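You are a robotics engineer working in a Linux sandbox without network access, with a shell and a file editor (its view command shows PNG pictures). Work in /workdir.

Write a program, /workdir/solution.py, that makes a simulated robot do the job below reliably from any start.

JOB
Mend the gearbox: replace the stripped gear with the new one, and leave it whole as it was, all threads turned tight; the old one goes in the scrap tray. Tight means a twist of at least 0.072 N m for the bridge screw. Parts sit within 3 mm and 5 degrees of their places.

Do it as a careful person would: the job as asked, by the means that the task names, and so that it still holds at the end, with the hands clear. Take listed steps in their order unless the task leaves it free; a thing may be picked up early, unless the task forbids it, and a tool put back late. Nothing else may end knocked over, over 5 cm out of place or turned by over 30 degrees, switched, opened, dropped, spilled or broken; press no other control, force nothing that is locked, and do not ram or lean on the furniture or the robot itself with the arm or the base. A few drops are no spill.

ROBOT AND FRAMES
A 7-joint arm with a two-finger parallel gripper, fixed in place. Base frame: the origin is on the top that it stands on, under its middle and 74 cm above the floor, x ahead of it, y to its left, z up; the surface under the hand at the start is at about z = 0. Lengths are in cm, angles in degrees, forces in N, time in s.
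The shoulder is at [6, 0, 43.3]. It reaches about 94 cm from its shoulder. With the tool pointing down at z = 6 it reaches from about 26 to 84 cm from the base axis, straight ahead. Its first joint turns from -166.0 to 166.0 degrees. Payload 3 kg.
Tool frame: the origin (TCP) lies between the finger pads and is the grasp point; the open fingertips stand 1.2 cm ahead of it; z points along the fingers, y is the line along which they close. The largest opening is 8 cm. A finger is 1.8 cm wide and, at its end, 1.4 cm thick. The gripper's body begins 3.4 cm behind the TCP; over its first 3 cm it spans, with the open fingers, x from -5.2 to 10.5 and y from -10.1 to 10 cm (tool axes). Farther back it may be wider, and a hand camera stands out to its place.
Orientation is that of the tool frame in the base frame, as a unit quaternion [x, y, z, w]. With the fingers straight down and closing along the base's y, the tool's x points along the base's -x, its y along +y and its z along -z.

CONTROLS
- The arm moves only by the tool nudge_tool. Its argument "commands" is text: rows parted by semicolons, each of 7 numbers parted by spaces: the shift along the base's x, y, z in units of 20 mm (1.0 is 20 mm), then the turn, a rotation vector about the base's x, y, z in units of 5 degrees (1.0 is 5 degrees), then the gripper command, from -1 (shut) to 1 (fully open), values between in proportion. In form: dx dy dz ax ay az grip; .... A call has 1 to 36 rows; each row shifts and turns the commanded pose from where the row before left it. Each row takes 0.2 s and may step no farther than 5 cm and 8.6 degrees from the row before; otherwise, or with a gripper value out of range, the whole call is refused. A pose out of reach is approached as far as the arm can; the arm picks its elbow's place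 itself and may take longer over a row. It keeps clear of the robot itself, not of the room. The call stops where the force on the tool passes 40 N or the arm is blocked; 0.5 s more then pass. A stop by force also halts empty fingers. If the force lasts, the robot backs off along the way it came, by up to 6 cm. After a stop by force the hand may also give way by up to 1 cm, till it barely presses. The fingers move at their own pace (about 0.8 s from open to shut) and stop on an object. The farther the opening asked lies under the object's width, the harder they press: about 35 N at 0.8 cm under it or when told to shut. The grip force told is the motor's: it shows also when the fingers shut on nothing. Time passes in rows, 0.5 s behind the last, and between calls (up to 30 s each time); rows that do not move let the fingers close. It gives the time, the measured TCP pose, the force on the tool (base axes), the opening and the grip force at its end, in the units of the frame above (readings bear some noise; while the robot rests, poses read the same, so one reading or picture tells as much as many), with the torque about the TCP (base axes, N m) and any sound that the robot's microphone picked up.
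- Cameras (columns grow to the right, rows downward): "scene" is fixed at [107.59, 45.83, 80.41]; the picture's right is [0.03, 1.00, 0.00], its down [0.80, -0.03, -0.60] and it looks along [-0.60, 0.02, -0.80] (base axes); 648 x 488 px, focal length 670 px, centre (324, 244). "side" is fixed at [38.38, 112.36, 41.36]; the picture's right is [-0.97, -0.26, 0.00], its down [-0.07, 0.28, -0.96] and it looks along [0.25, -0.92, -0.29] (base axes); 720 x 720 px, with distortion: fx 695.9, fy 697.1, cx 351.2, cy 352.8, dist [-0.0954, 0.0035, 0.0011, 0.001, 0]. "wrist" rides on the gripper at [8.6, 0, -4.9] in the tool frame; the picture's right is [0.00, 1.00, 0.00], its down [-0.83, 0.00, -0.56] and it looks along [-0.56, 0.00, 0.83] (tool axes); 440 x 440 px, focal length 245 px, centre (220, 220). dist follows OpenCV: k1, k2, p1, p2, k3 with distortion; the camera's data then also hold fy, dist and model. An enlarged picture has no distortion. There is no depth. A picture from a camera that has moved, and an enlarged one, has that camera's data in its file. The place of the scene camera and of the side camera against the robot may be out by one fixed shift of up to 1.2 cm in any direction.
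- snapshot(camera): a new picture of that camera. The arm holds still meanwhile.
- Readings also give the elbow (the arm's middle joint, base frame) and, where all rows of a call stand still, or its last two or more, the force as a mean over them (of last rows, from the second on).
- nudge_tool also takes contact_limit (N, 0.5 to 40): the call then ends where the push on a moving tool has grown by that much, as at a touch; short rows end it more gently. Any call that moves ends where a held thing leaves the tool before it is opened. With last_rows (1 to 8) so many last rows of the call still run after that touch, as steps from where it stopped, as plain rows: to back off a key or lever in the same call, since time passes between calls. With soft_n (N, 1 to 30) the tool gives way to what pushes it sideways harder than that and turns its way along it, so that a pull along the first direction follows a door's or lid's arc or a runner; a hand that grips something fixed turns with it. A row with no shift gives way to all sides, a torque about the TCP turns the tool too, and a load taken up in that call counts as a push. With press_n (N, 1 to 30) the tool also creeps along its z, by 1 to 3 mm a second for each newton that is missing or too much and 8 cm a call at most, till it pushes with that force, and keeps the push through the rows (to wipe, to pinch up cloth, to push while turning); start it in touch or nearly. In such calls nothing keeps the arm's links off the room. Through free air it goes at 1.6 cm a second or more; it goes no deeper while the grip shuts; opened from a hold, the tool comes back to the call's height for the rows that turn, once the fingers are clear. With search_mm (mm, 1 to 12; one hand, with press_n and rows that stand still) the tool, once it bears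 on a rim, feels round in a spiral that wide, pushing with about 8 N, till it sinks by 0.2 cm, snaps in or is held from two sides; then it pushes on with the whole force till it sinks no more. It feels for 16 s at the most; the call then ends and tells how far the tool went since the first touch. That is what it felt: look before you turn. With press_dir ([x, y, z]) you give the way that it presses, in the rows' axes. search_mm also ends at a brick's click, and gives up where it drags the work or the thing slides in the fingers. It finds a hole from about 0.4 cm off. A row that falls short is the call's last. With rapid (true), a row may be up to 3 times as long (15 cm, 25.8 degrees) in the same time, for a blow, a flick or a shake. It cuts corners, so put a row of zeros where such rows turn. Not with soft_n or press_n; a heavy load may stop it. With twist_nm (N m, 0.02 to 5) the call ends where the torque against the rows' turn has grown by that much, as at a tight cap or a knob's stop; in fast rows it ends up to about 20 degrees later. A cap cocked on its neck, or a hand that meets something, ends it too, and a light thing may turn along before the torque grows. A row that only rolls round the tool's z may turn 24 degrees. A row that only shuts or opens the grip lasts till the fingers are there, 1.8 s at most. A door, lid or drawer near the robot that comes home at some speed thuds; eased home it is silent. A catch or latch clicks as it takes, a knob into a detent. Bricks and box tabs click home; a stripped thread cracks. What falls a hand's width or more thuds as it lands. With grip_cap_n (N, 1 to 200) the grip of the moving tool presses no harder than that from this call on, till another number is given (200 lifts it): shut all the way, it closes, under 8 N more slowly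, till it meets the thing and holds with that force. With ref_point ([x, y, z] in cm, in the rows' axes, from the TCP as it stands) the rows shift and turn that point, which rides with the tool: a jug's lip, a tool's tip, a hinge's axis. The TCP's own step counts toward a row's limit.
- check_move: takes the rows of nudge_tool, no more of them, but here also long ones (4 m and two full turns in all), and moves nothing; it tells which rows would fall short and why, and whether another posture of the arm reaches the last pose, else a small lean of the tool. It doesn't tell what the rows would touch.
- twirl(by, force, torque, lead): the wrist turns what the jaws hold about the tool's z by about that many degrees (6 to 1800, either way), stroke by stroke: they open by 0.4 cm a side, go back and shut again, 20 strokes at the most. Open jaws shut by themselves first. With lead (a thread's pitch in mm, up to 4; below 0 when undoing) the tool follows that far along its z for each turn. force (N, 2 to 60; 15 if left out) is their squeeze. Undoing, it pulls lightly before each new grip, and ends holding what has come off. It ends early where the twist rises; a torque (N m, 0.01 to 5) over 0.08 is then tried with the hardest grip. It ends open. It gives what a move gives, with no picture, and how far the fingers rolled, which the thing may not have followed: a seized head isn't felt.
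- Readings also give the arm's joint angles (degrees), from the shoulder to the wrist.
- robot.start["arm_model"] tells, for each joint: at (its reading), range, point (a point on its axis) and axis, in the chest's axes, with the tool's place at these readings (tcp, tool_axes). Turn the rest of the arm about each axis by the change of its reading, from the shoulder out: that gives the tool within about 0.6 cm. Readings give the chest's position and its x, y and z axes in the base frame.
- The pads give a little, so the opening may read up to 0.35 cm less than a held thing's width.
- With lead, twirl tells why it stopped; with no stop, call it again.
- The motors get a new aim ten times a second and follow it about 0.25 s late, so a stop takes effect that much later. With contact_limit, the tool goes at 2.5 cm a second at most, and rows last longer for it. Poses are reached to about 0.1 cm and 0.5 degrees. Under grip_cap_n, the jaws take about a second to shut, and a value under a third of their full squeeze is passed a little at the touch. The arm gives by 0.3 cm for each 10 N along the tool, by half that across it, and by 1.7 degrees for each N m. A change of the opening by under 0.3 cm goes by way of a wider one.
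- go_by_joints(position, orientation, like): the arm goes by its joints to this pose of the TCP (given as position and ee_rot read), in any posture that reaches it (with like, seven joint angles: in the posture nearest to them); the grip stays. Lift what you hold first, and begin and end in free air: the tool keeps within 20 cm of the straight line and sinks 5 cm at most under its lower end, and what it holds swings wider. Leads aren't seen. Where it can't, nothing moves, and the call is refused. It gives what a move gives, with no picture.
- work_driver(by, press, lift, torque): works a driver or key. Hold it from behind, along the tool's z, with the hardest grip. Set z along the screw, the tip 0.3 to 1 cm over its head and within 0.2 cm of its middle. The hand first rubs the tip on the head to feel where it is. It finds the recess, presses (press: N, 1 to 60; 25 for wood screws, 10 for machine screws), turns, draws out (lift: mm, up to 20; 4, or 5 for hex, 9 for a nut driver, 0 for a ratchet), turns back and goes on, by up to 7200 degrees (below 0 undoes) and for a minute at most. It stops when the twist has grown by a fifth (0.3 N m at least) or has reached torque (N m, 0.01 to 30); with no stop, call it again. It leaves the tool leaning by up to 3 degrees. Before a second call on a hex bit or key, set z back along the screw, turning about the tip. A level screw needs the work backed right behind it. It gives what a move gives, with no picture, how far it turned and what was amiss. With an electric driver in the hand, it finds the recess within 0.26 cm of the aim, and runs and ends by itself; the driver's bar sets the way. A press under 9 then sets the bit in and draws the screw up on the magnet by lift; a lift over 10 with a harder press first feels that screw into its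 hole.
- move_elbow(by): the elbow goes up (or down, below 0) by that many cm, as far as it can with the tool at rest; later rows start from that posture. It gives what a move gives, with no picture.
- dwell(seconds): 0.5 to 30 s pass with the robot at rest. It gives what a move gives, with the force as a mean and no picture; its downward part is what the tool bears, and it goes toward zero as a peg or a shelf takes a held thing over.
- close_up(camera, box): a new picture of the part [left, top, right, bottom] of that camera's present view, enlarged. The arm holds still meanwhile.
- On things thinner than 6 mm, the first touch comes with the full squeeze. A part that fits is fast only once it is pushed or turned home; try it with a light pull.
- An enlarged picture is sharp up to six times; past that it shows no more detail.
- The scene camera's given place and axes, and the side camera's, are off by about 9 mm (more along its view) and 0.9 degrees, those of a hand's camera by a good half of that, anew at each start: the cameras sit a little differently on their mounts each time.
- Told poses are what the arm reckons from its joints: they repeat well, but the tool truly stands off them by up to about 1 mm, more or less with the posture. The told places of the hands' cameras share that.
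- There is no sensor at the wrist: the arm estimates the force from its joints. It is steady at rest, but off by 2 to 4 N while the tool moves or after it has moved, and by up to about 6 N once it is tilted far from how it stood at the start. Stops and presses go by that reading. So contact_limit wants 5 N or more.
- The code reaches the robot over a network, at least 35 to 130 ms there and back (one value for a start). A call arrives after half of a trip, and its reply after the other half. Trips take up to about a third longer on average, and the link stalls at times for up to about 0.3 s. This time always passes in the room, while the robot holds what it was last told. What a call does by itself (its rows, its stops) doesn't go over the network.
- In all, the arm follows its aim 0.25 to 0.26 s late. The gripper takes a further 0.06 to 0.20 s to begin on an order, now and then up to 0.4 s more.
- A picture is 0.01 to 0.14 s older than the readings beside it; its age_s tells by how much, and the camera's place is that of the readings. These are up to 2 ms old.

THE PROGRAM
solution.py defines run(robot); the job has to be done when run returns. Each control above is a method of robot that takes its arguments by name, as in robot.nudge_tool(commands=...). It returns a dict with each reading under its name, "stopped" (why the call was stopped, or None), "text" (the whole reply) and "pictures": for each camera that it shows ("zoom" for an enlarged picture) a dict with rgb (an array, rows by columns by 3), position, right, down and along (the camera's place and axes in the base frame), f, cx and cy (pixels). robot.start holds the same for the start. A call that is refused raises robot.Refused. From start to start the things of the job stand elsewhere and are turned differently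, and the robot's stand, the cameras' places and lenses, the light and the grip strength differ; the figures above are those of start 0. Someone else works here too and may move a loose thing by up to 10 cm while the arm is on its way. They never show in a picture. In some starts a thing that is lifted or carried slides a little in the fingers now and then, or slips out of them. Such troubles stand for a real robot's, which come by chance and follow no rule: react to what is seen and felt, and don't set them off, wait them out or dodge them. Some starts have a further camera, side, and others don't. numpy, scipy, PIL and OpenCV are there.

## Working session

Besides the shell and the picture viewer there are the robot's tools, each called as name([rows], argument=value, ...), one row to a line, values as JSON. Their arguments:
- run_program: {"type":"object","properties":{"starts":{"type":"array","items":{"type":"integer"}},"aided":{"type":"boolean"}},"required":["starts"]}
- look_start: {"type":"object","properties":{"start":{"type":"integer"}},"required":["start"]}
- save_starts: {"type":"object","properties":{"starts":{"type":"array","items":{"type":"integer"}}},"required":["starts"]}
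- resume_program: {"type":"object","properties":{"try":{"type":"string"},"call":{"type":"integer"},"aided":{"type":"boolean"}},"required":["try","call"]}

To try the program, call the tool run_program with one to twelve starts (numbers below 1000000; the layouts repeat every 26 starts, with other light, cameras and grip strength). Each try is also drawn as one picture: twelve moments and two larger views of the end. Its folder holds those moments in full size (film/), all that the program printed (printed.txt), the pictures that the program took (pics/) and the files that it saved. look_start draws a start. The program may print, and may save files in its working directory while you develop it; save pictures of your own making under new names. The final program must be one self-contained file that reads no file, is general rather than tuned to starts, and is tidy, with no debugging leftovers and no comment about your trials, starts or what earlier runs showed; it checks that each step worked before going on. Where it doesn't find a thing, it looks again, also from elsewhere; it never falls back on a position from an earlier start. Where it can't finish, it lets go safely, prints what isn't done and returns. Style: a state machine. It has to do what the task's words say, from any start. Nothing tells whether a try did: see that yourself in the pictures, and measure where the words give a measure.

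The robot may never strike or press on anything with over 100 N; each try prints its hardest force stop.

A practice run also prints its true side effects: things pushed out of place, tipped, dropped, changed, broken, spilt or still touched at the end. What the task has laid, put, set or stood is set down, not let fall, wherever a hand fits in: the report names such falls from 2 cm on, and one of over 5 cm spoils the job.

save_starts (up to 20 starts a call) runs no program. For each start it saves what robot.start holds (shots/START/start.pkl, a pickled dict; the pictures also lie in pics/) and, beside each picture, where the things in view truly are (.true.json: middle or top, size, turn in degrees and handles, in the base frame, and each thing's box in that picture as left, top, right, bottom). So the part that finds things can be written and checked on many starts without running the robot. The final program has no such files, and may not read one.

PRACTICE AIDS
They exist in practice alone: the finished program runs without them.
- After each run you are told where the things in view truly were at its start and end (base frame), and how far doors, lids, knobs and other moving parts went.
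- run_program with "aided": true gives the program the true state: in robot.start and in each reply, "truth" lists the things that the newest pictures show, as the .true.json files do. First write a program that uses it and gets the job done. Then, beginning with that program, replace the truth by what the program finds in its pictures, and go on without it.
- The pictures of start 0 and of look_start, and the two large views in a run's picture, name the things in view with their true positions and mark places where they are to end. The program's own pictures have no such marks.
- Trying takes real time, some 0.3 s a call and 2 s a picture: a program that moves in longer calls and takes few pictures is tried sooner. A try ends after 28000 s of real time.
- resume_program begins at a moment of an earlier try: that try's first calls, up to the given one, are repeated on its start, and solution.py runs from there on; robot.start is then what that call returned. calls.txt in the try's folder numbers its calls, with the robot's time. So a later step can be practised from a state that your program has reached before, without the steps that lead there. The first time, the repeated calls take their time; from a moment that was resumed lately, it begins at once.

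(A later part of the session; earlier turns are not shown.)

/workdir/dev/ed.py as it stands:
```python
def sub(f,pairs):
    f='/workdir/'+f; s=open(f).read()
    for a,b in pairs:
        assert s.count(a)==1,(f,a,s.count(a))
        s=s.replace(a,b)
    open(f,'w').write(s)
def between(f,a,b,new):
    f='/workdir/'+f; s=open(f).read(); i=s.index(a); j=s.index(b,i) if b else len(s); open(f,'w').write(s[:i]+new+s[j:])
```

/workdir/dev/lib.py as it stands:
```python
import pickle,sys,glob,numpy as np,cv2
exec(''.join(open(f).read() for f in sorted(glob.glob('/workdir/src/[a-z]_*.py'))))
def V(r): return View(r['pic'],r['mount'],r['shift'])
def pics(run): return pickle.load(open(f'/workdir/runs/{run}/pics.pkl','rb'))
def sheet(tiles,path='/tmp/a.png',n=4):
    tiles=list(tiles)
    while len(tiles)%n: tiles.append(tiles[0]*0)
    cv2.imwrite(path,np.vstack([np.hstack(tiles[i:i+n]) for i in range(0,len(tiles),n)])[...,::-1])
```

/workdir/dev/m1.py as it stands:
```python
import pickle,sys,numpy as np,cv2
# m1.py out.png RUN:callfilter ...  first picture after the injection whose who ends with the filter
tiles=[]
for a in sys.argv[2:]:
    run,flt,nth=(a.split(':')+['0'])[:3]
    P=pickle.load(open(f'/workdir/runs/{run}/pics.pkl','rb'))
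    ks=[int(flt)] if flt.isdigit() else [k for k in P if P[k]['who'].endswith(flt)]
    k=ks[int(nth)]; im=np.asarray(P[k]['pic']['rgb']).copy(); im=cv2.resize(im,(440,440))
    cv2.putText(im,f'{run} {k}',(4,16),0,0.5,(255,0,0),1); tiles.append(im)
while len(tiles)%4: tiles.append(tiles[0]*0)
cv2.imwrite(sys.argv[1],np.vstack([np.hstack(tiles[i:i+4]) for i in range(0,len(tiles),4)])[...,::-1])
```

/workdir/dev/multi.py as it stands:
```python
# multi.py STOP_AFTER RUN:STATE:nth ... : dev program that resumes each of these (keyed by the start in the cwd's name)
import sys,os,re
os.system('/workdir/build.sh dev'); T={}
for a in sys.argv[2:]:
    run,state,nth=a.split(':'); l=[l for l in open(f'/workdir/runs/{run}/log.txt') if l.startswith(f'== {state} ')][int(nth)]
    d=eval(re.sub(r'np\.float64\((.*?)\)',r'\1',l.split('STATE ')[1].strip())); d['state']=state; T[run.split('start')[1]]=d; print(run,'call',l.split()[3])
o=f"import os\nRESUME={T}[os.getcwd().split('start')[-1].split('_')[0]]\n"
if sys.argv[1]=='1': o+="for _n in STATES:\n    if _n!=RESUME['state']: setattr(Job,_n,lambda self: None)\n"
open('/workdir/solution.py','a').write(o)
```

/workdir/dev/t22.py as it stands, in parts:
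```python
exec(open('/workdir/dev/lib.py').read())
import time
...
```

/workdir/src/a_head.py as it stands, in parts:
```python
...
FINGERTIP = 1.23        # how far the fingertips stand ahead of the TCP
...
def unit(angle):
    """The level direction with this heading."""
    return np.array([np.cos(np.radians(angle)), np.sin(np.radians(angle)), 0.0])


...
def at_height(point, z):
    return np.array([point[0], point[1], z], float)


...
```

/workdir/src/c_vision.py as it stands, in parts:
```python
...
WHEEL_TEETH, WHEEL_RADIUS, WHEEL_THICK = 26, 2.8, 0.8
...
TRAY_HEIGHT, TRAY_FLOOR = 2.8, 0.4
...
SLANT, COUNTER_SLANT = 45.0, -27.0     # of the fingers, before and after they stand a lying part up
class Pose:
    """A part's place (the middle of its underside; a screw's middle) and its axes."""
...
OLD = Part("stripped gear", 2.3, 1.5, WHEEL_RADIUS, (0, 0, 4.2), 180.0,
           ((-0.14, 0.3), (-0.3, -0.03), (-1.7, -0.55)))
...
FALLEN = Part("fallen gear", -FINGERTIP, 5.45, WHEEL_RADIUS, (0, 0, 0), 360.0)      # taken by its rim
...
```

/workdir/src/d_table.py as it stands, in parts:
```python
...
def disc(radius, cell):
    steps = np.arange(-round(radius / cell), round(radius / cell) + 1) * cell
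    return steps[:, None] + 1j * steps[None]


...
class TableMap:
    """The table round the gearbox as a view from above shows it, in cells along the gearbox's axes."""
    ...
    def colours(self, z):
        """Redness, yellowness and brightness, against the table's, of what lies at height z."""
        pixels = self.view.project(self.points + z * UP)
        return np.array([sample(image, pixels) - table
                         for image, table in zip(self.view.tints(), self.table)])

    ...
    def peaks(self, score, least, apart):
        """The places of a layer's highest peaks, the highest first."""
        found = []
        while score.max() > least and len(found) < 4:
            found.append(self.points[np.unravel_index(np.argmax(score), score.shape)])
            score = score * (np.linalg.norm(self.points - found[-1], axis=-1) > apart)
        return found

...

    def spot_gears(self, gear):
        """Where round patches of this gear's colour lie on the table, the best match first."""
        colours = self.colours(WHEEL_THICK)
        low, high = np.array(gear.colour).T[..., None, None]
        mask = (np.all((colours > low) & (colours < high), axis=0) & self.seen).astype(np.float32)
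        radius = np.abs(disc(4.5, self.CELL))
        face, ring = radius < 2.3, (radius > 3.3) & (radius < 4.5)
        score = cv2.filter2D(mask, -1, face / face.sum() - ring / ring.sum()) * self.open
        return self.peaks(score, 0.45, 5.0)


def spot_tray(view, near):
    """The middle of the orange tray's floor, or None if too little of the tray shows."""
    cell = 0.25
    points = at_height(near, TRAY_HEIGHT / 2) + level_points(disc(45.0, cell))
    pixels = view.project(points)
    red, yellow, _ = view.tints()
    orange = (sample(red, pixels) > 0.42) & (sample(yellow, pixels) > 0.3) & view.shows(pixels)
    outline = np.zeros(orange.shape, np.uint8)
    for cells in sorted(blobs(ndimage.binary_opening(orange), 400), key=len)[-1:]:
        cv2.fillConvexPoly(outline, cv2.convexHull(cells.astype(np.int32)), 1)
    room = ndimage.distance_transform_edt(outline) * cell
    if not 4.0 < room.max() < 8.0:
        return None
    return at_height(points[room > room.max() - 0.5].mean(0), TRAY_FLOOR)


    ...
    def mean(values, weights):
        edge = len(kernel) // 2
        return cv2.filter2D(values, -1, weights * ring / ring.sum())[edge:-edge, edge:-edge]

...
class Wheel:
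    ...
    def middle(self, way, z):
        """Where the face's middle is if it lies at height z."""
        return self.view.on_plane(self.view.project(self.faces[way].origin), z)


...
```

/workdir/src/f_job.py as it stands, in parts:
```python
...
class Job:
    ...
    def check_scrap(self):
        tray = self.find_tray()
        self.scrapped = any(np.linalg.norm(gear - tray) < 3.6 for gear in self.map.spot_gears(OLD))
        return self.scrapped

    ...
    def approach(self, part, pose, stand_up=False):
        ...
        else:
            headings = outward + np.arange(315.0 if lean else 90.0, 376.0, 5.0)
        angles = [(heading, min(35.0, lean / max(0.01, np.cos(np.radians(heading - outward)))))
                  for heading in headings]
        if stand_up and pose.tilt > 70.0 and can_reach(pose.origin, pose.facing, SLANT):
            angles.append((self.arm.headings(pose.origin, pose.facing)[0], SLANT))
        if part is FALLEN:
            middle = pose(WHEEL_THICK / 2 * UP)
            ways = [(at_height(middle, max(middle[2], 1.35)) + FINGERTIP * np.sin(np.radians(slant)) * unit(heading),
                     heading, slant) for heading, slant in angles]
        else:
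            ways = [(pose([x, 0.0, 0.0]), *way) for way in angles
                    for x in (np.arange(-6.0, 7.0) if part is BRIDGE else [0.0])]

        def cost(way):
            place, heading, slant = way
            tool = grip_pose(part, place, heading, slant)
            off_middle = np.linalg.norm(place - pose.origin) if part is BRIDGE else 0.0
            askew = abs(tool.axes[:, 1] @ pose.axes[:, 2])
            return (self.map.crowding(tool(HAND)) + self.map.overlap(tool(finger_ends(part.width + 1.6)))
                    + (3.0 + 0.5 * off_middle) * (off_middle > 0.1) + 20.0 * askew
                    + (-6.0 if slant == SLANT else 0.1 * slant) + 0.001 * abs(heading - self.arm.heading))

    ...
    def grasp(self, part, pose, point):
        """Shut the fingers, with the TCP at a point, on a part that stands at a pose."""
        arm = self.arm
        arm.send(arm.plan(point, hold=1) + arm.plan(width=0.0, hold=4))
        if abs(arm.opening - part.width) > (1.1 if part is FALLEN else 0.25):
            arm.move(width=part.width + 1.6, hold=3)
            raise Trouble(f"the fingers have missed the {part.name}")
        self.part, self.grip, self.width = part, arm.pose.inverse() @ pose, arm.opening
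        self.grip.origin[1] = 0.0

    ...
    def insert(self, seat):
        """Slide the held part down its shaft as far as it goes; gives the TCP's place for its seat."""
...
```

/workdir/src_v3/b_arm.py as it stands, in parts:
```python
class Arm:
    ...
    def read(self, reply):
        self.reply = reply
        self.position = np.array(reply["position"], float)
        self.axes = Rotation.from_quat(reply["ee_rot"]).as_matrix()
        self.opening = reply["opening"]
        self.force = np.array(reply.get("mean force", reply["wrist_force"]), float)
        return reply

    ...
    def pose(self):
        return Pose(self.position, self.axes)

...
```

```bash
cd /workdir && cat > /tmp/e1.py <<'EOF'
import sys; sys.path.insert(0,'/workdir/dev')
from ed import *
sub('src/f_job.py',[
('''            ways = [(at_height(middle, max(middle[2], 1.35)) + FINGERTIP * np.sin(np.radians(slant)) * unit(heading),
                     heading, slant) for heading, slant in angles]
''','''            ways = [(at_height(middle, max(middle[2] - 0.8 * (slant < SLANT), 1.4))
                     + FINGERTIP * np.sin(np.radians(slant)) * unit(heading), heading, slant)
                    for heading, slant in angles]
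'''),
('''            askew = abs(tool.axes[:, 1] @ pose.axes[:, 2])
''','''            along, across, _ = np.abs(pose.axes[:, 2] @ tool.axes)
'''),
('20.0 * askew','(6.0 + 25.0 * along) * across'),
('''        if abs(arm.opening - part.width) > (1.1 if part is FALLEN else 0.25):''','''        if arm.opening < 2.3 if part is FALLEN else abs(arm.opening - part.width) > 0.25:'''),
])
EOF
python3 /tmp/e1.py; python3 dev/multi.py 1 046_start205:scrap_old_gear:1 046_start209:scrap_old_gear:1 046_start203:scrap_old_gear:1 046_start206:scrap_old_gear:1 046_start210:scrap_old_gear:1 046_start200:fit_new_gear:2 046_start207:fit_new_gear:1 046_start202:fit_new_gear:1 046_start204:fit_new_gear:1 >/dev/null; cat > dev/pk.sh <<'EOF'
#!/bin/sh
# pk.sh run n : the picking and placing calls of a run
echo $1; grep -E "pick|grasp|lay_in|set_down|bring|topple|put_back|insert" /workdir/runs/$1/log.txt | grep -v -E "settle|look" | sed -E 's#^([0-9]+) [a-z_/]*/([a-z_]+/[a-z_]+) #\1 \2 #; s/STOP stopped in row ([0-9]+): [^|]*/STOP /; s/, /,/g; s/ t[0-9]+ p/ p/; s/ e[0-9]+ j[-0-9,]+//' | cut -c1-${3:-170} | head -${2:-20}
EOF
chmod +x dev/pk.sh
```

```text
(no output)
```

resume_program(try="046_start205", call=124, aided=true)

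```text
start 205: the program ran to its end; ended at 416 s after 29 calls; force stops 0; side effects: none; picture: runs/054_start205/film.png
truly, at the start (base frame, cm): steel pinion middle [60.0, 30.5, 5.8], turned 135.0 degrees; new gear middle [75.8, 31.4, 1.6], turned -172.0 degrees; brass gear middle [54.6, 35.9, 6.3], turned 135.0 degrees; bridge plate middle [57.3, 33.2, 7.7], turned 135.0 degrees; bridge screw middle [62.9, 27.6, 7.6], turned 135.0 degrees; bridge screw middle [51.7, 38.8, 7.6], turned 135.0 degrees; stripped gear middle [57.1, 33.1, 5.8], turned 135.0 degrees; scrap top [74.6, 11.3, 0.4], turned 135.0 degrees; leaflet middle [41.4, 9.4, 13.3], turned 153.0 degrees; cross screwdriver middle [43.7, 49.5, 1.5], turned -138.0 degrees; scrap tray middle [74.6, 11.3, 1.4], turned 135.0 degrees
truly, at the end (base frame, cm): steel pinion middle [60.0, 30.6, 5.8], turned 135.0 degrees; new gear middle [75.8, 31.4, 1.6], turned -172.0 degrees; brass gear middle [65.2, 18.8, 1.0], turned 98.0 degrees; bridge plate middle [39.6, 34.7, 0.3], turned 138.0 degrees; bridge screw middle [45.4, 29.3, 0.8], turned -180.0 degrees; bridge screw middle [33.8, 40.0, 0.8], turned 145.0 degrees; stripped gear middle [75.7, 11.4, 1.8], turned -74.0 degrees; scrap top [74.6, 11.3, 0.4], turned 135.0 degrees; leaflet middle [41.4, 9.4, 13.3], turned 153.0 degrees; cross screwdriver middle [43.7, 49.5, 1.5], turned -138.0 degrees
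t 415.6 calls 27
```

resume_program(try="046_start203", call=123, aided=true)

```text
start 203: the program ran to its end; ended at 387 s after 27 calls; force stops 0; side effects: none; picture: runs/055_start203/film.png
truly, at the start (base frame, cm): steel pinion middle [60.0, 30.5, 5.8], turned 135.0 degrees; new gear middle [78.1, 14.1, 1.6], turned 3.0 degrees; brass gear middle [54.6, 35.9, 6.3], turned 135.0 degrees; bridge plate middle [57.3, 33.2, 7.7], turned 135.0 degrees; bridge screw middle [62.9, 27.6, 7.6], turned 135.0 degrees; bridge screw middle [51.7, 38.8, 7.6], turned 135.0 degrees; stripped gear middle [57.1, 33.1, 5.8], turned 135.0 degrees; scrap top [77.9, 31.5, 0.4], turned 49.0 degrees; leaflet middle [39.1, 10.4, 13.3], turned 126.0 degrees; label roll middle [63.6, -28.3, 13.5], turned 135.0 degrees
truly, at the end (base frame, cm): steel pinion middle [60.0, 30.5, 5.8], turned 135.0 degrees; new gear middle [78.1, 14.1, 1.6], turned 3.0 degrees; brass gear middle [69.5, 20.7, 1.0], turned 98.0 degrees; bridge plate middle [64.1, 15.4, 0.3], turned 148.0 degrees; bridge screw middle [70.8, 11.2, 0.8], turned 147.0 degrees; bridge screw middle [57.5, 19.6, 0.8], turned -137.0 degrees; stripped gear middle [77.0, 29.8, 1.8], turned 149.0 degrees; scrap top [77.9, 31.5, 0.4], turned 49.0 degrees; leaflet middle [39.1, 10.4, 13.3], turned 126.0 degrees; cross screwdriver middle [44.7, 51.3, 1.5], turned -119.0 degrees
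t 387.2 calls 25
```

resume_program(try="046_start206", call=123, aided=true)

```text
start 206: the program ran to its end; ended at 623 s after 153 calls; force stops 0; side effects: none; picture: runs/056_start206/film.png
truly, at the start (base frame, cm): steel pinion middle [60.0, 44.7, 5.8], turned 135.0 degrees; new gear middle [79.9, 35.3, 1.6], turned 33.0 degrees; brass gear middle [54.6, 50.1, 6.3], turned 135.0 degrees; bridge plate middle [57.3, 47.4, 7.7], turned 135.0 degrees; bridge screw middle [62.9, 41.8, 7.6], turned 135.0 degrees; bridge screw middle [51.7, 53.0, 7.6], turned 135.0 degrees; stripped gear middle [57.1, 47.2, 5.8], turned 135.0 degrees; scrap top [67.7, 26.0, 0.4], turned 41.0 degrees
truly, at the end (base frame, cm): steel pinion middle [60.0, 44.7, 5.8], turned 135.0 degrees; new gear middle [79.9, 35.3, 1.6], turned 33.0 degrees; brass gear middle [58.1, 32.2, 1.0], turned 98.0 degrees; bridge plate middle [40.7, 51.5, 0.3], turned 138.0 degrees; bridge screw middle [46.5, 46.2, 0.8], turned -146.0 degrees; bridge screw middle [34.8, 56.9, 0.8], turned -151.0 degrees; stripped gear middle [66.3, 25.3, 1.9], turned 136.0 degrees; scrap top [67.2, 25.5, 0.4], turned 40.0 degrees; leaflet middle [40.7, 22.4, 13.3], turned 138.0 degrees; scrap tray middle [67.2, 25.5, 1.4], turned 40.0 degrees
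scrap_old_gear: the stripped gear does not lie in the tray
scrap_old_gear: the stripped gear does not lie in the tray
scrap_old_gear: the stripped gear does not lie in the tray
scrap_old_gear: the stripped gear does not lie in the tray
t 622.4 calls 151
```

```bash
cd /workdir && for r in $(ls runs | tail -3); do dev/pk.sh $r 16; done
```

```text
054_start205
13 pick/travel p[0.27,13.9,4.63] h45 o7.06 F[2,2,0]
15 pick/lower p[0.18,13.97,1.68] h45 o7.06 F[1,2,0]
16 pick/grasp p[0.17,13.96,1.69] h45 o4.54 F[1,2,0] |stripped [-0.7,14.1,1.4] y171 t132
17 pick_loose/pick p[0.22,13.97,7.9] h45 o4.54 F[1,2,-2] |stripped [-0.6,14.1,7.6] y171 t132
18 bring/travel p[-28.5,3.16,14.05] h159 o4.54 F[1,1,-1] |stripped [-28.4,2.3,13.8] y-74 t132
21 bring/travel p[-28.47,3.18,4.1] h159 o4.54 F[1,2,0] |stripped [-28.4,2.3,3.9] y-75 t132
23 set_down/lower p[-28.38,3.24,2.02] h159 o4.54 F[0,2,4] |stripped [-28.3,2.3,1.8] y-74 t132
24 set_down/release p[-28.37,3.26,2.02] h159 o6.64 F[1,2,0] |stripped [-28.4,2.3,1.8] y-74 t132
055_start203
14 pick/travel p[0.23,-7.71,4.71] h45 o7.0 F[0,0,3]
15 pick/lower p[0.25,-7.68,1.72] h45 o7.0 F[1,1,-1]
16 pick/grasp p[0.25,-7.68,1.72] h45 o4.45 F[1,1,-1] |stripped [-0.7,-7.2,1.4] y166 t132
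17 pick_loose/pick p[0.31,-7.68,7.88] h45 o4.45 F[0,-1,1] |stripped [-0.6,-7.1,7.6] y166 t132
18 bring/travel p[-15.57,-12.26,14.07] h28 o4.45 F[1,0,-1] |stripped [-16.3,-11.6,13.7] y148 t136
20 bring/travel p[-15.55,-12.29,4.2] h28 o4.45 F[1,-1,0] |stripped [-16.3,-11.6,3.8] y148 t136
21 set_down/lower p[-15.57,-12.36,2.25] h28 o4.45 F[0,0,3] |stripped [-16.3,-11.7,1.9] y148 t136
22 set_down/release p[-15.57,-12.2,2.24] h28 o6.64 F[-1,0,1] |stripped [-16.3,-11.5,1.8] y149 t132
056_start206
13 pick/travel p[0.7,9.44,4.78] h-162 o7.05 F[0,-1,0]
14 pick/lower p[0.76,9.42,1.74] h-162 o7.05 F[0,0,-2]
15 pick/grasp p[0.79,9.6,1.7] h-162 o4.52 F[-2,-2,0] |stripped [1.4,9.3,1.6] y80 t131
16 pick_loose/pick p[0.74,9.65,7.86] h-162 o4.52 F[0,-1,-2] |stripped [1.4,9.3,7.7] y81 t131
17 bring/travel p[-22.81,8.09,13.99] h-172 o4.52 F[-1,1,-2] |stripped [-22.3,7.6,13.8] y71 t131
20 bring/travel p[-22.67,8.03,3.98] h-172 o4.52 F[-1,-1,-2] |stripped [-22.1,7.6,3.8] y70 t131
21 set_down/lower p[-22.72,7.92,2.06] h-173 o4.52 F[-1,0,5] |stripped [-22.2,7.5,1.9] y70 t131
22 set_down/release p[-22.69,8.08,2.08] h-172 o6.61 F[-1,0,-1] |stripped [-22.1,7.7,1.9] y73 t132
44 pick/travel p[-22.7,8.06,4.6] h112 o6.99 F[0,-1,-1]
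46 pick/lower p[-22.74,8.19,1.64] h112 o6.99 F[1,0,1]
47 pick/grasp p[-22.8,8.14,1.65] h112 o5.34 F[0,0,3] |stripped [-22.1,7.6,1.9] y73 t132
48 pick_loose/pick p[-22.68,8.21,7.9] h112 o5.34 F[1,0,-1] |stripped [-22.0,7.6,8.1] y73 t132
49 bring/travel p[-22.51,7.87,14.02] h132 o5.34 F[1,0,-1] |stripped [-21.7,7.6,14.3] y93 t132
51 bring/travel p[-22.46,7.88,4.17] h132 o5.34 F[0,-1,0] |stripped [-21.7,7.6,4.4] y93 t132
54 set_down/lower p[-22.56,7.85,1.98] h133 o5.34 F[-1,-1,-1] |stripped [-21.7,7.5,2.2] y93 t132
55 set_down/release p[-22.56,7.85,1.98] h133 o6.64 F[-1,-1,-1] |stripped [-21.8,7.6,1.9] y93 t132
```

```bash
cd /workdir && cat > dev/t23.py <<'EOF'
exec(open('/workdir/dev/lib.py').read())
for run in sys.argv[1:]:
    P=pics(run); out=run
    for k in P:
        if 'check_scrap' in P[k]['who'] and P[k]['who'].endswith('overlook/look'):
            r=P[k]; G=Pose(*r['gearbox']); m=TableMap(V(r),G); tray=spot_tray(m.view,G.origin)
            if tray is None: out+=' notray'; continue
            c=m.colours(WHEEL_THICK+TRAY_FLOOR); low,high=np.array(OLD.colour).T[...,None,None]
            mask=np.all((c>low)&(c<high),axis=0); d=np.linalg.norm(m.points-tray,axis=-1)
            dark=(c[2]<-0.55)&(c[0]<0.3)
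            out+=f" {k}:{[round(float(np.linalg.norm(g-tray)),1) for g in m.spot_gears(OLD)][:2]} a{(mask&(d<4.5)).sum()/16:.0f}/{(dark&(d<4.5)).sum()/16:.0f}"
    print(out)
EOF
python3 dev/t23.py 054_start205 055_start203 056_start206 053_start210 049_start21[0-9] 2>&1 | cut -c1-250; python3 dev/t23.py $(cd runs; ls -d 049*) | cut -c1-200
```

```text
054_start205 3:[30.2, 24.5] a0/0 27:[1.6, 24.8] a18/19
055_start203 3:[17.2, 24.3] a0/0 25:[24.3, 1.2] a14/14
056_start206 3:[23.9, 49.3] a0/0 25:[19.1, 49.2] a10/11 27:[19.1, 49.3] a10/11 58:[18.8, 49.2] a9/10 60:[19.1, 49.3] a9/10 89:[19.1, 49.6] a9/10 91:[19.1, 49.6] a9/10 120:[19.3, 49.8] a10/11 122:[19.3, 49.8] a10/11 151:[19.1, 49.6] a10/11
053_start210 3:[12.2, 22.3] a0/0 18:[12.6, 22.4] a0/0 34:[12.5, 22.3] a0/0 57:[0.6, 22.4] a17/18
Traceback (most recent call last):
  File "/workdir/dev/t23.py", line 3, in <module>
    P=pics(run); out=run
  File "<string>", line 4, in pics
FileNotFoundError: [Errno 2] No such file or directory: '/workdir/runs/049_start21[0-9]/pics.pkl'
049_start212 128:[0.4, 26.0] a17/18 312:[0.5, 52.2] a18/18
049_start213 127:[1.8, 30.9] a17/19 306:[1.5, 48.9] a17/19
049_start214 128:[0.4, 19.3] a17/19 303:[0.4, 19.0] a17/19
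049_start215 127:[1.9, 24.4] a18/18 309:[2.0, 48.4] a18/18
049_start216 131:[0.4, 20.3] a18/18 305:[0.4, 51.1] a18/18
049_start217 132:[0.5, 21.3] a18/19 308:[0.5, 21.2] a17/18
049_start218 125:[0.4, 22.3] a17/19 301:[0.4, 22.2] a17/19
049_start219 133:[0.5, 38.3] a17/18
049_start220 126:[1.3, 20.1] a17/18 300:[1.3, 40.1] a17/18
049_start221 131:[1.3, 22.7] a18/19 313:[1.4, 22.9] a17/19
049_start222 128:[0.4, 50.8] a17/18 305:[0.5, 50.8] a17/18
049_start223 134:[1.4, 25.7] a17/18 329:[1.3, 25.5] a17/18
```

```bash
cd /workdir && cat > /tmp/e1.py <<'EOF'
import sys; sys.path.insert(0,'/workdir/dev')
from ed import *
between('src/d_table.py','    def spot_gears(','def spot_tray','''    def coloured_like(self, gear):
        colours = self.colours(WHEEL_THICK)
        low, high = np.array(gear.colour).T[..., None, None]
        return (np.all((colours > low) & (colours < high), axis=0) & self.seen).astype(np.float32)

    def spot_gears(self, gear):
        """Where round patches of this gear's colour lie on the table, the best match first."""
        radius = np.abs(disc(4.5, self.CELL))
        face, ring = radius < 2.3, (radius > 3.3) & (radius < 4.5)
        score = cv2.filter2D(self.coloured_like(gear), -1, face / face.sum() - ring / ring.sum())
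        return self.peaks(score * self.open, 0.45, 5.0)

    def shows_in_tray(self, gear, tray):
        inside = np.linalg.norm(self.points - tray, axis=-1) < 4.5
        return bool(self.coloured_like(gear)[inside].mean() > 0.1)


''')
sub('src/f_job.py',[('any(np.linalg.norm(gear - tray) < 3.6 for gear in self.map.spot_gears(OLD))','self.map.shows_in_tray(OLD, tray)')])
EOF
python3 /tmp/e1.py; python3 dev/multi.py 1 046_start200:fit_new_gear:2 046_start207:fit_new_gear:1 046_start202:fit_new_gear:1 046_start204:fit_new_gear:1
```

```text
1481 solution.py
046_start200 call 158
046_start207 call 177
046_start202 call 144
046_start204 call 200
```

resume_program(try="046_start200", call=158, aided=true)

```text
start 200: the program ran to its end; ended at 597 s after 86 calls; force stops 2, the hardest at 40 N; side effects: gd new is still touched; picture: runs/057_start200/film.png
truly, at the start (base frame, cm): steel pinion middle [60.0, 44.7, 5.8], turned 135.0 degrees; new gear middle [68.5, 46.8, 1.6], turned 55.0 degrees; brass gear middle [54.6, 50.1, 6.3], turned 135.0 degrees; bridge plate middle [57.3, 47.4, 7.7], turned 135.0 degrees; bridge screw middle [62.9, 41.8, 7.6], turned 135.0 degrees; bridge screw middle [51.7, 53.0, 7.6], turned 135.0 degrees; stripped gear middle [57.1, 47.2, 5.8], turned 135.0 degrees; scrap top [74.2, 29.8, 0.4], turned 166.0 degrees; label roll middle [63.6, -14.1, 13.5], turned 135.0 degrees; leaflet middle [36.2, 26.6, 13.3], turned 117.0 degrees; label printer power switch middle [45.9, -25.8, 16.9], turned to 0.0 degrees (shut 0.0, open 90.0); label printer print key middle [48.3, -29.3, 16.7], slid to -0.0 (shut 0.0, open 0.2); scrap tray middle [74.2, 29.8, 1.4], turned 166.0 degrees
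truly, at the end (base frame, cm): steel pinion middle [60.0, 44.7, 5.8], turned 133.0 degrees; new gear middle [57.3, 47.4, 5.8], turned -126.0 degrees; brass gear middle [44.5, 53.6, 1.6], turned 121.0 degrees; bridge plate middle [61.1, 27.1, 0.3], turned 118.0 degrees; bridge screw middle [64.1, 21.2, 0.9], turned 56.0 degrees; bridge screw middle [57.4, 34.0, 0.8], turned -164.0 degrees; stripped gear middle [74.6, 29.4, 2.0], turned 173.0 degrees; scrap top [74.2, 29.8, 0.4], turned 166.0 degrees; cross screwdriver middle [45.7, 58.9, 1.5], turned -124.0 degrees; scrap tray middle [74.2, 29.8, 1.4], turned 166.0 degrees; leaflet middle [35.9, 26.4, 13.3], turned 118.0 degrees
truly, parts that move: label printer power switch turns from 0 (shut) to 90 (open) degrees: 0 at the start, 0 to 0 on the way, 0 at the end; label printer print key slides from 0 (shut) to 2 (open) mm: -0 at the start, -0 to -0 on the way, -0 at the end
fit_new_gear: the fallen gear has slipped out
fit_new_gear: the hand does not get where it should
fit_new_gear: the fallen gear has slipped out
t 596.6 calls 84
```

resume_program(try="046_start207", call=177, aided=true)

```text
start 207: the program ran to its end; ended at 605 s after 77 calls; force stops 0; side effects: gd new is still touched; picture: runs/058_start207/film.png
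truly, at the start (base frame, cm): steel pinion middle [60.0, 30.5, 5.8], turned 135.0 degrees; new gear middle [68.9, 32.3, 1.6], turned -97.0 degrees; brass gear middle [54.6, 35.9, 6.3], turned 135.0 degrees; bridge plate middle [57.3, 33.2, 7.7], turned 135.0 degrees; bridge screw middle [62.9, 27.6, 7.6], turned 135.0 degrees; bridge screw middle [51.7, 38.8, 7.6], turned 135.0 degrees; stripped gear middle [57.1, 33.1, 5.8], turned 135.0 degrees; scrap top [73.0, 15.4, 0.4], turned 88.0 degrees; leaflet middle [35.1, 14.2, 13.3], turned 133.0 degrees
truly, at the end (base frame, cm): steel pinion middle [60.0, 30.5, 5.8], turned 134.0 degrees; new gear middle [57.3, 33.2, 5.8], turned -46.0 degrees; brass gear middle [41.0, 32.6, 1.0], turned 54.0 degrees; bridge plate middle [41.0, 36.8, 0.3], turned 138.0 degrees; bridge screw middle [46.8, 31.5, 0.8], turned -146.0 degrees; bridge screw middle [35.2, 42.1, 0.8], turned -144.0 degrees; stripped gear middle [73.0, 15.1, 2.0], turned 103.0 degrees; scrap top [73.0, 15.4, 0.4], turned 88.0 degrees; cross screwdriver middle [43.3, 50.7, 1.5], turned -155.0 degrees; scrap tray middle [73.0, 15.4, 1.4], turned 88.0 degrees; leaflet middle [33.8, 12.7, 13.3], turned 128.0 degrees
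fit_new_gear: the fallen gear has slipped out
fit_new_gear: the fallen gear has slipped out
t 605.2 calls 75
```

resume_program(try="046_start202", call=144, aided=true)

```text
start 202: the program ran to its end; ended at 540 s after 80 calls; force stops 0; side effects: none; picture: runs/059_start202/film.png
truly, at the start (base frame, cm): steel pinion middle [56.4, 27.0, 5.8], turned 135.0 degrees; new gear middle [62.1, 31.9, 1.6], turned -142.0 degrees; brass gear middle [51.1, 32.4, 6.3], turned 135.0 degrees; bridge plate middle [53.7, 29.7, 7.7], turned 135.0 degrees; bridge screw middle [59.3, 24.1, 7.6], turned 135.0 degrees; bridge screw middle [48.2, 35.3, 7.6], turned 135.0 degrees; stripped gear middle [53.6, 29.5, 5.8], turned 135.0 degrees; scrap top [66.8, 12.1, 0.4], turned 120.0 degrees; leaflet middle [39.0, 7.3, 13.3], turned 142.0 degrees; label roll middle [60.1, -31.8, 13.5], turned 135.0 degrees; label printer power switch middle [42.4, -43.5, 16.9], turned to 0.0 degrees (shut 0.0, open 90.0); label printer print key middle [44.8, -47.0, 16.7], slid to -0.0 (shut 0.0, open 0.2); scrap tray middle [66.8, 12.1, 1.4], turned 120.0 degrees
truly, at the end (base frame, cm): steel pinion middle [56.4, 27.0, 5.8], turned 135.0 degrees; new gear middle [74.9, 24.0, 1.6], turned 33.0 degrees; brass gear middle [61.1, 34.2, 1.0], turned 39.0 degrees; bridge plate middle [33.3, 33.7, 0.3], turned 117.0 degrees; bridge screw middle [37.0, 26.6, 0.8], turned 109.0 degrees; bridge screw middle [29.8, 40.7, 0.8], turned -166.0 degrees; stripped gear middle [66.7, 11.9, 2.0], turned 107.0 degrees; scrap top [66.8, 12.1, 0.4], turned 120.0 degrees; scrap tray middle [66.8, 12.1, 1.4], turned 120.0 degrees; leaflet middle [39.0, 7.3, 13.3], turned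 142.0 degrees; cross screwdriver middle [42.3, 46.1, 1.5], turned -132.0 degrees
truly, parts that move: label printer power switch turns from 0 (shut) to 90 (open) degrees: 0 at the start, 0 to 0 on the way, 0 at the end; label printer print key slides from 0 (shut) to 2 (open) mm: -0 at the start, -0 to -0 on the way, -0 at the end
fit_new_gear: the fingers do not get round the fallen gear
fit_new_gear: the fingers do not get round the fallen gear
fit_new_gear: the fingers do not get round the fallen gear
fit_new_gear: the fingers do not get round the fallen gear
fit_new_gear: the fingers do not get round the fallen gear
fit_new_gear: the fingers do not get round the fallen gear
Not done: scrapping the stripped gear, fitting the new gear, fitting the brass gear, fitting the bridge, tightening the screws
t 539.5 calls 78
```

resume_program(try="046_start204", call=200, aided=true)

```text
start 204: the program ran to its end; ended at 572 s after 51 calls; force stops 0; side effects: gd new is still touched; picture: runs/060_start204/film.png
truly, at the start (base frame, cm): steel pinion middle [67.0, 37.6, 5.8], turned 135.0 degrees; new gear middle [77.8, 38.1, 1.6], turned -162.0 degrees; brass gear middle [61.7, 43.0, 6.3], turned 135.0 degrees; bridge plate middle [64.3, 40.3, 7.7], turned 135.0 degrees; bridge screw middle [69.9, 34.7, 7.6], turned 135.0 degrees; bridge screw middle [58.8, 45.9, 7.6], turned 135.0 degrees; stripped gear middle [64.2, 40.1, 5.8], turned 135.0 degrees; scrap top [78.5, 19.1, 0.4], turned 111.0 degrees; leaflet middle [43.6, 18.1, 13.3], turned 129.0 degrees; scrap tray middle [78.5, 19.1, 1.4], turned 111.0 degrees; cross screwdriver middle [49.6, 54.1, 1.5], turned -148.0 degrees
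truly, at the end (base frame, cm): steel pinion middle [67.1, 37.6, 5.8], turned 136.0 degrees; new gear middle [64.4, 40.3, 5.8], turned 80.0 degrees; brass gear middle [49.5, 44.0, 1.0], turned 157.0 degrees; bridge plate middle [66.5, 19.8, 0.3], turned 89.0 degrees; bridge screw middle [66.4, 11.9, 0.8], turned 83.0 degrees; bridge screw middle [66.5, 27.7, 0.8], turned 84.0 degrees; stripped gear middle [77.4, 18.3, 2.0], turned 172.0 degrees; scrap top [78.5, 19.1, 0.4], turned 111.0 degrees; cross screwdriver middle [49.6, 54.1, 1.5], turned -148.0 degrees; scrap tray middle [78.5, 19.1, 1.4], turned 111.0 degrees; leaflet middle [44.2, 18.6, 13.3], turned 128.0 degrees
fit_new_gear: the fallen gear has slipped out
t 572.4 calls 49
```

```bash
cd /workdir && dev/pk.sh 057_start200 26 150; dev/pk.sh 058_start207 22 150;  dev/pk.sh 059_start202 6 150; dev/pk.sh 060_start204 14 150
```

```text
057_start200
11 pick/travel p[-7.58,-9.62,4.74] h47 o6.99 F[-1,-2,1]
12 pick/lower p[-7.63,-9.61,1.68] h47 o6.99 F[1,-1,1]
13 pick/grasp p[-7.64,-9.62,1.67] h47 o4.88 F[1,-1,1] |new [-7.0,-10.2,1.6] y-36 t133
14 pick_loose/pick p[-7.65,-9.61,7.88] h47 o4.86 F[-1,-1,0] |new [-7.0,-10.2,7.8] y-36 t133
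15 bring/travel p[25.22,7.75,4.0] h-25 o4.48 F[1,-2,0] |new [25.1,6.8,3.9] y-111 t144
28 pick/travel p[24.6,6.74,4.4] h-31 o7.09 F[0,-2,1]
29 pick/lower p[24.52,6.75,1.45] h-31 o7.09 F[0,-1,1]
30 pick/grasp p[24.54,6.71,1.47] h-31 o5.3 F[0,-1,2] |new [25.4,6.8,1.6] y-87 t131
31 pick_loose/pick p[24.53,6.74,7.88] h-31 o5.28 F[0,-2,-2] |new [25.3,6.9,8.0] y-88 t130
32 bring/travel p[-30.31,15.08,6.05] h-24 o5.28 F[-2,-1,1] STOP |new [-29.5,15.4,6.2] y-80 t130
33 bring/travel p[-30.58,15.11,6.09] h-24 o5.28 F[0,-1,1] STOP |new [-29.8,15.4,6.2] y-80 t130
47 pick/travel p[-27.44,13.51,4.8] h122 o7.09 F[0,-2,1]
48 pick/lower p[-27.43,13.52,1.86] h122 o7.09 F[0,-2,0]
49 pick/grasp p[-27.62,13.22,2.62] h122 o3.7 F[-1,-2,9] |new [-27.5,13.4,2.0] y133 t120
50 pick_loose/pick p[-27.72,13.24,8.82] h122 o3.29 F[0,-1,0] |new [-27.7,13.3,7.9] y128 t106
61 pick/travel p[-25.55,21.61,5.67] h-150 o7.09 F[-4,-2,-1]
62 pick/lower p[-25.5,21.59,2.72] h-150 o7.09 F[-3,-2,0]
63 pick/grasp p[-25.51,21.6,2.7] h-150 o5.47 F[-3,-3,0]
64 pick_loose/pick p[-25.5,21.62,8.93] h-150 o5.47 F[-3,-3,-2] |new [-25.7,20.8,7.8] y135 t132
65 bring/travel p[21.88,6.99,4.78] h-72 o5.47 F[-1,-1,0] |new [23.1,6.3,5.2] y-175 t60
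66 set_down/lower p[21.79,6.94,2.72] h-72 o5.47 F[0,-2,2] |new [23.0,6.3,3.2] y-175 t60 |leaflet [0.4,29.9,13.3] y118 t0
67 set_down/release p[21.79,6.96,2.72] h-72 o6.67 F[0,-2,0] |new [22.3,6.7,1.6] y175 t0
77 pick/travel p[22.28,6.78,6.57] h-68 o3.14 F[-2,-2,0]
78 pick/lower p[22.3,6.77,3.53] h-68 o3.14 F[0,-2,0]
79 pick/grasp p[22.3,6.77,3.54] h-68 o1.43 F[1,-2,1] |new [22.4,6.8,1.6] y177 t0
80 pick_loose/pick p[22.33,6.79,4.14] h-68 o1.43 F[-1,-1,-1] |new [22.4,6.8,2.2] y177 t0 in[-0.04,0.0,1.94]
058_start207
9 pick/travel p[-2.82,-10.83,4.6] h13 o7.06 F[0,1,2]
10 pick/lower p[-2.82,-10.83,2.43] h13 o7.05 F[0,0,2] STOP 
11 pick/grasp p[-2.97,-11.02,3.38] h12 o2.75 F[0,0,9] |new [-2.9,-11.5,2.0] y142 t122
12 pick_loose/pick p[-2.96,-10.89,9.71] h12 o0.73 F[-1,1,-1] |new [-2.2,-11.7,6.0] y-173 t93
23 pick/travel p[-2.79,-11.86,4.62] h27 o7.05 F[-1,0,0]
24 pick/lower p[-2.8,-11.9,2.41] h28 o7.06 F[-1,1,1] STOP 
25 pick/grasp p[-2.92,-12.18,3.27] h28 o2.84 F[0,0,9] |new [-2.6,-12.2,1.9] y153 t123
26 pick_loose/pick p[-2.95,-12.24,9.51] h28 o2.23 F[0,1,1] |new [-2.6,-12.2,7.8] y178 t104
37 pick/travel p[-4.76,-12.0,4.62] h21 o7.07 F[0,0,0]
38 pick/lower p[-4.76,-12.05,1.66] h21 o7.07 F[-1,1,0]
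39 pick/grasp p[-4.76,-12.05,1.67] h21 o4.52 F[-1,0,0] |new [-4.1,-12.2,1.6] y140 t132
40 pick_loose/pick p[-4.63,-12.11,7.92] h21 o4.52 F[0,0,0] |new [-4.0,-12.3,7.8] y140 t132
41 bring/travel p[-13.27,14.93,3.65] h-21 o4.52 F[0,1,1] |new [-12.9,14.3,3.5] y98 t132 |leaflet [2.3,29.2,13.3] y133 t0
42 set_down/lower p[-13.22,14.9,1.64] h-21 o4.51 F[-1,1,6] |new [-12.9,14.3,1.6] y98 t132 |leaflet [2.3,29.8,13.3] y131 t0
43 set_down/release p[-13.21,14.91,1.64] h-21 o6.61 F[-1,1,1]
52 pick/travel p[-13.44,14.84,4.74] h-110 o7.0 F[1,1,2]
54 pick/lower p[-13.35,14.84,1.68] h-110 o7.0 F[2,2,1]
55 pick/grasp p[-13.34,14.83,1.69] h-110 o5.45 F[2,1,1] |new [-13.0,14.2,1.6] y97 t132
56 pick_loose/pick p[-13.33,14.85,2.32] h-110 o5.45 F[2,1,1] |new [-13.0,14.2,2.2] y97 t132
57 bring/travel p[-23.43,15.24,5.0] h-122 o5.45 F[-1,0,-1] |new [-23.3,14.9,5.6] y-156 t60 |leaflet [2.2,30.5,13.3] y129 t0
58 set_down/lower p[-23.38,15.3,2.93] h-122 o5.45 F[-1,1,-1] |new [-23.2,15.0,3.6] y-156 t60 |leaflet [2.1,31.1,13.3] y128 t0
59 set_down/release p[-23.38,15.3,2.93] h-122 o6.64 F[-1,1,-1] |new [-24.1,18.2,1.6] y-142 t0
059_start202
8 pick/travel p[-2.54,-6.57,5.58] h46 o7.01 F[1,0,0]
9 pick/lower p[-2.59,-6.55,2.6] h46 o7.01 F[1,0,0]
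10 pick/grasp p[-2.59,-6.55,2.58] h46 o4.26 F[1,0,0] |new [-1.8,-6.3,2.8] y91 t153
11 pick_loose/pick p[-2.76,-6.58,7.65] h46 o4.26 F[1,1,-1] |new [-2.0,-6.3,7.9] y91 t154
12 bring/travel p[-18.79,-10.31,3.99] h-16 o4.26 F[2,0,0] |new [-18.1,-10.8,4.2] y28 t154
15 set_down/lower p[-18.62,-10.15,1.75] h-17 o4.26 F[1,1,0] |new [-18.0,-10.7,2.0] y28 t154
060_start204
8 pick/travel p[3.62,-14.66,4.68] h39 o7.01 F[1,-1,4]
9 pick/lower p[3.66,-14.45,2.61] h39 o7.01 F[1,0,2] REACH |leaflet [-1.1,30.2,13.3] y129 t0
10 pick/grasp p[3.26,-14.61,3.09] h38 o4.19 F[5,-4,3] |new [3.9,-14.9,2.5] y172 t8 |leaflet [-1.1,30.1,13.3] y128 t0
11 pick_loose/pick p[3.49,-14.7,3.91] h39 o2.62 F[1,1,2] STOP |new [3.5,-14.5,3.2] y146 t29
23 pick/travel p[3.73,-14.94,4.85] h39 o7.01 F[2,0,2]
25 pick/lower p[3.7,-14.81,3.14] h39 o7.01 F[2,0,2] REACH |leaflet [-1.2,29.6,13.3] y128 t0
26 pick/grasp p[3.81,-15.01,3.58] h39 o2.62 F[1,0,4] |new [3.7,-15.2,2.4] y142 t10
27 pick_loose/pick p[3.83,-14.98,4.08] h39 o2.62 F[1,-1,2] |new [3.7,-15.1,2.9] y142 t10
28 bring/travel p[2.36,11.54,4.69] h10 o2.62 F[1,-1,1] |new [2.6,12.0,3.6] y114 t28
29 set_down/lower p[2.35,11.45,2.8] h10 o2.59 F[0,-1,9] |new [2.6,11.9,1.7] y111 t3
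30 set_down/release p[2.36,11.56,2.72] h10 o6.59 F[2,-1,3] |new [2.6,11.9,1.6] y111 t0
38 pick/travel p[2.85,11.9,6.53] h5 o3.1 F[1,-2,2]
41 pick/lower p[2.66,11.83,3.63] h5 o3.1 F[1,1,2]
42 pick/grasp p[2.65,11.82,3.58] h5 o1.44 F[2,0,1]
```

```bash
cd /workdir && python3 dev/m1.py /tmp/a.png 057_start200:inspect/look 058_start207:inspect/look 059_start202:inspect/look 060_start204:inspect/look 057_start200:overlook/look 058_start207:overlook/look 059_start202:overlook/look 060_start204:overlook/look
```

```text
(no output)
```

View /tmp/a.png

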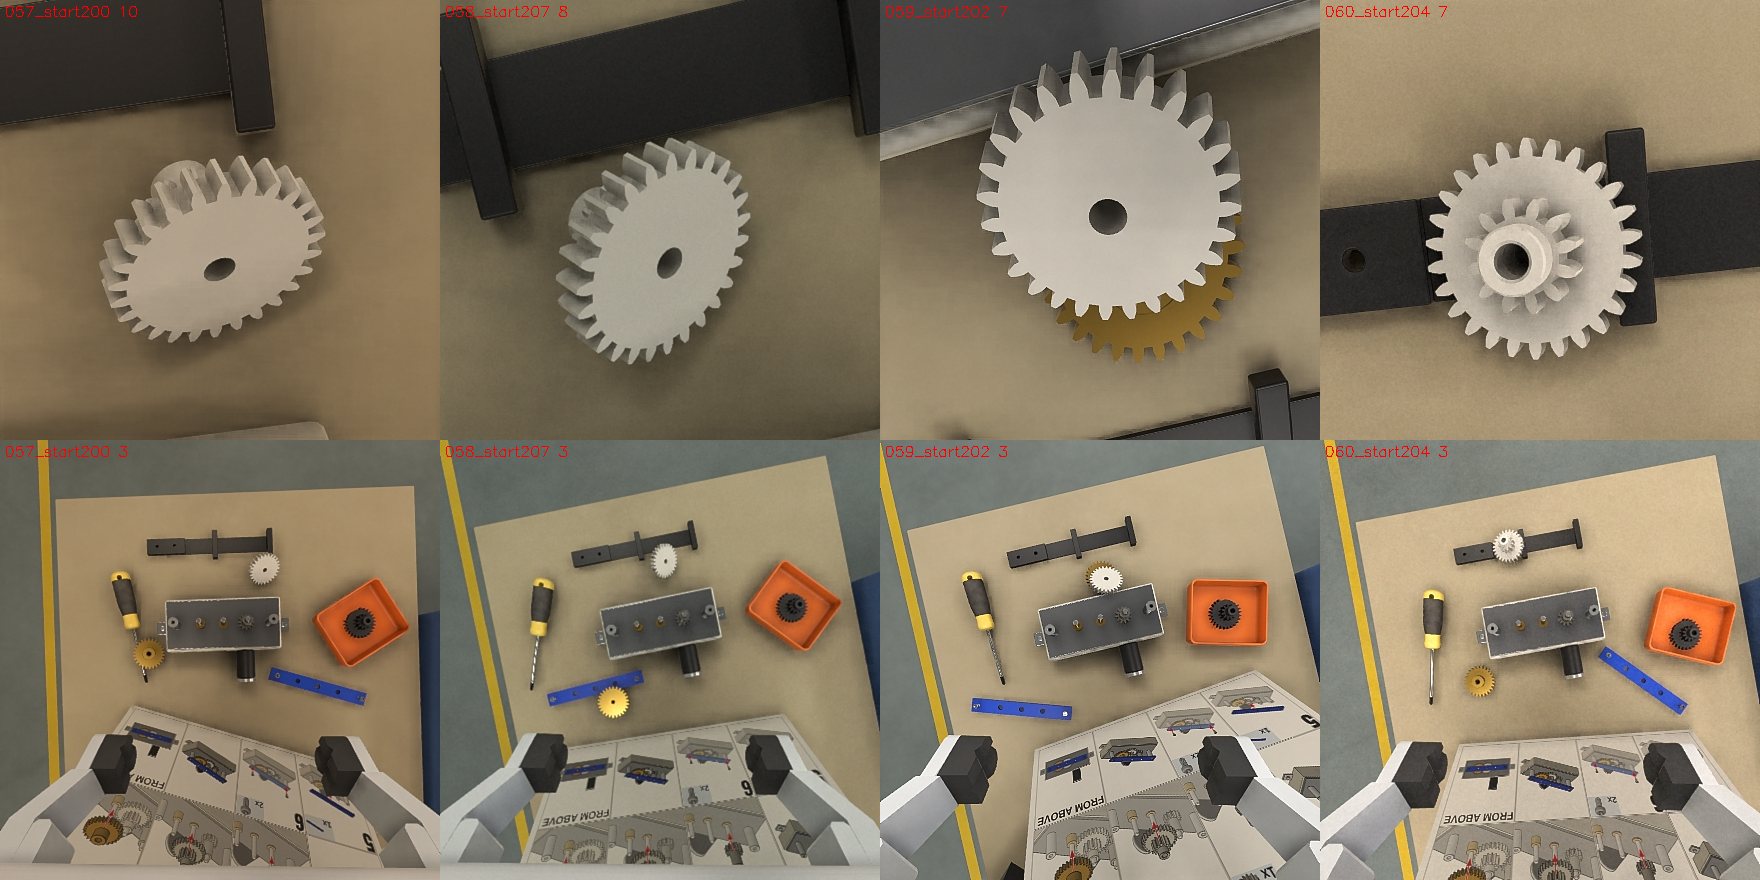

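```bash
cd /workdir && dev/pk.sh 059_start202 16 150 | tail -10; python3 dev/m1.py /tmp/a.png 059_start202:inspect/look:1 059_start202:overlook/look:2 059_start202:inspect/look:2 059_start202:inspect/look:4
```

```text
16 set_down/release p[-18.62,-10.15,1.75] h-17 o6.66 F[1,1,1] |new [-19.0,-11.0,1.6] y33 t132
24 pick/travel p[-19.85,-10.98,5.57] h-40 o7.01 F[2,-1,1]
26 pick/lower p[-19.89,-11.12,4.86] h-40 o7.01 F[1,-1,0] STOP 
35 pick/travel p[-19.86,-10.96,5.49] h-40 o7.01 F[5,-2,0]
36 pick/lower p[-19.91,-11.37,4.59] h-40 o7.01 F[3,-1,-1] STOP 
45 pick/travel p[-19.86,-10.95,5.49] h-40 o7.01 F[4,-2,1]
46 pick/lower p[-19.92,-11.03,4.73] h-40 o7.01 F[2,-1,-1] STOP 
55 pick/travel p[-19.92,-10.93,5.52] h-40 o7.01 F[2,-2,0]
56 pick/lower p[-19.91,-11.23,4.73] h-40 o7.01 F[3,-2,-1] STOP 
66 pick/travel p[-19.85,-10.92,5.44] h-40 o7.01 F[3,-1,-1]
```

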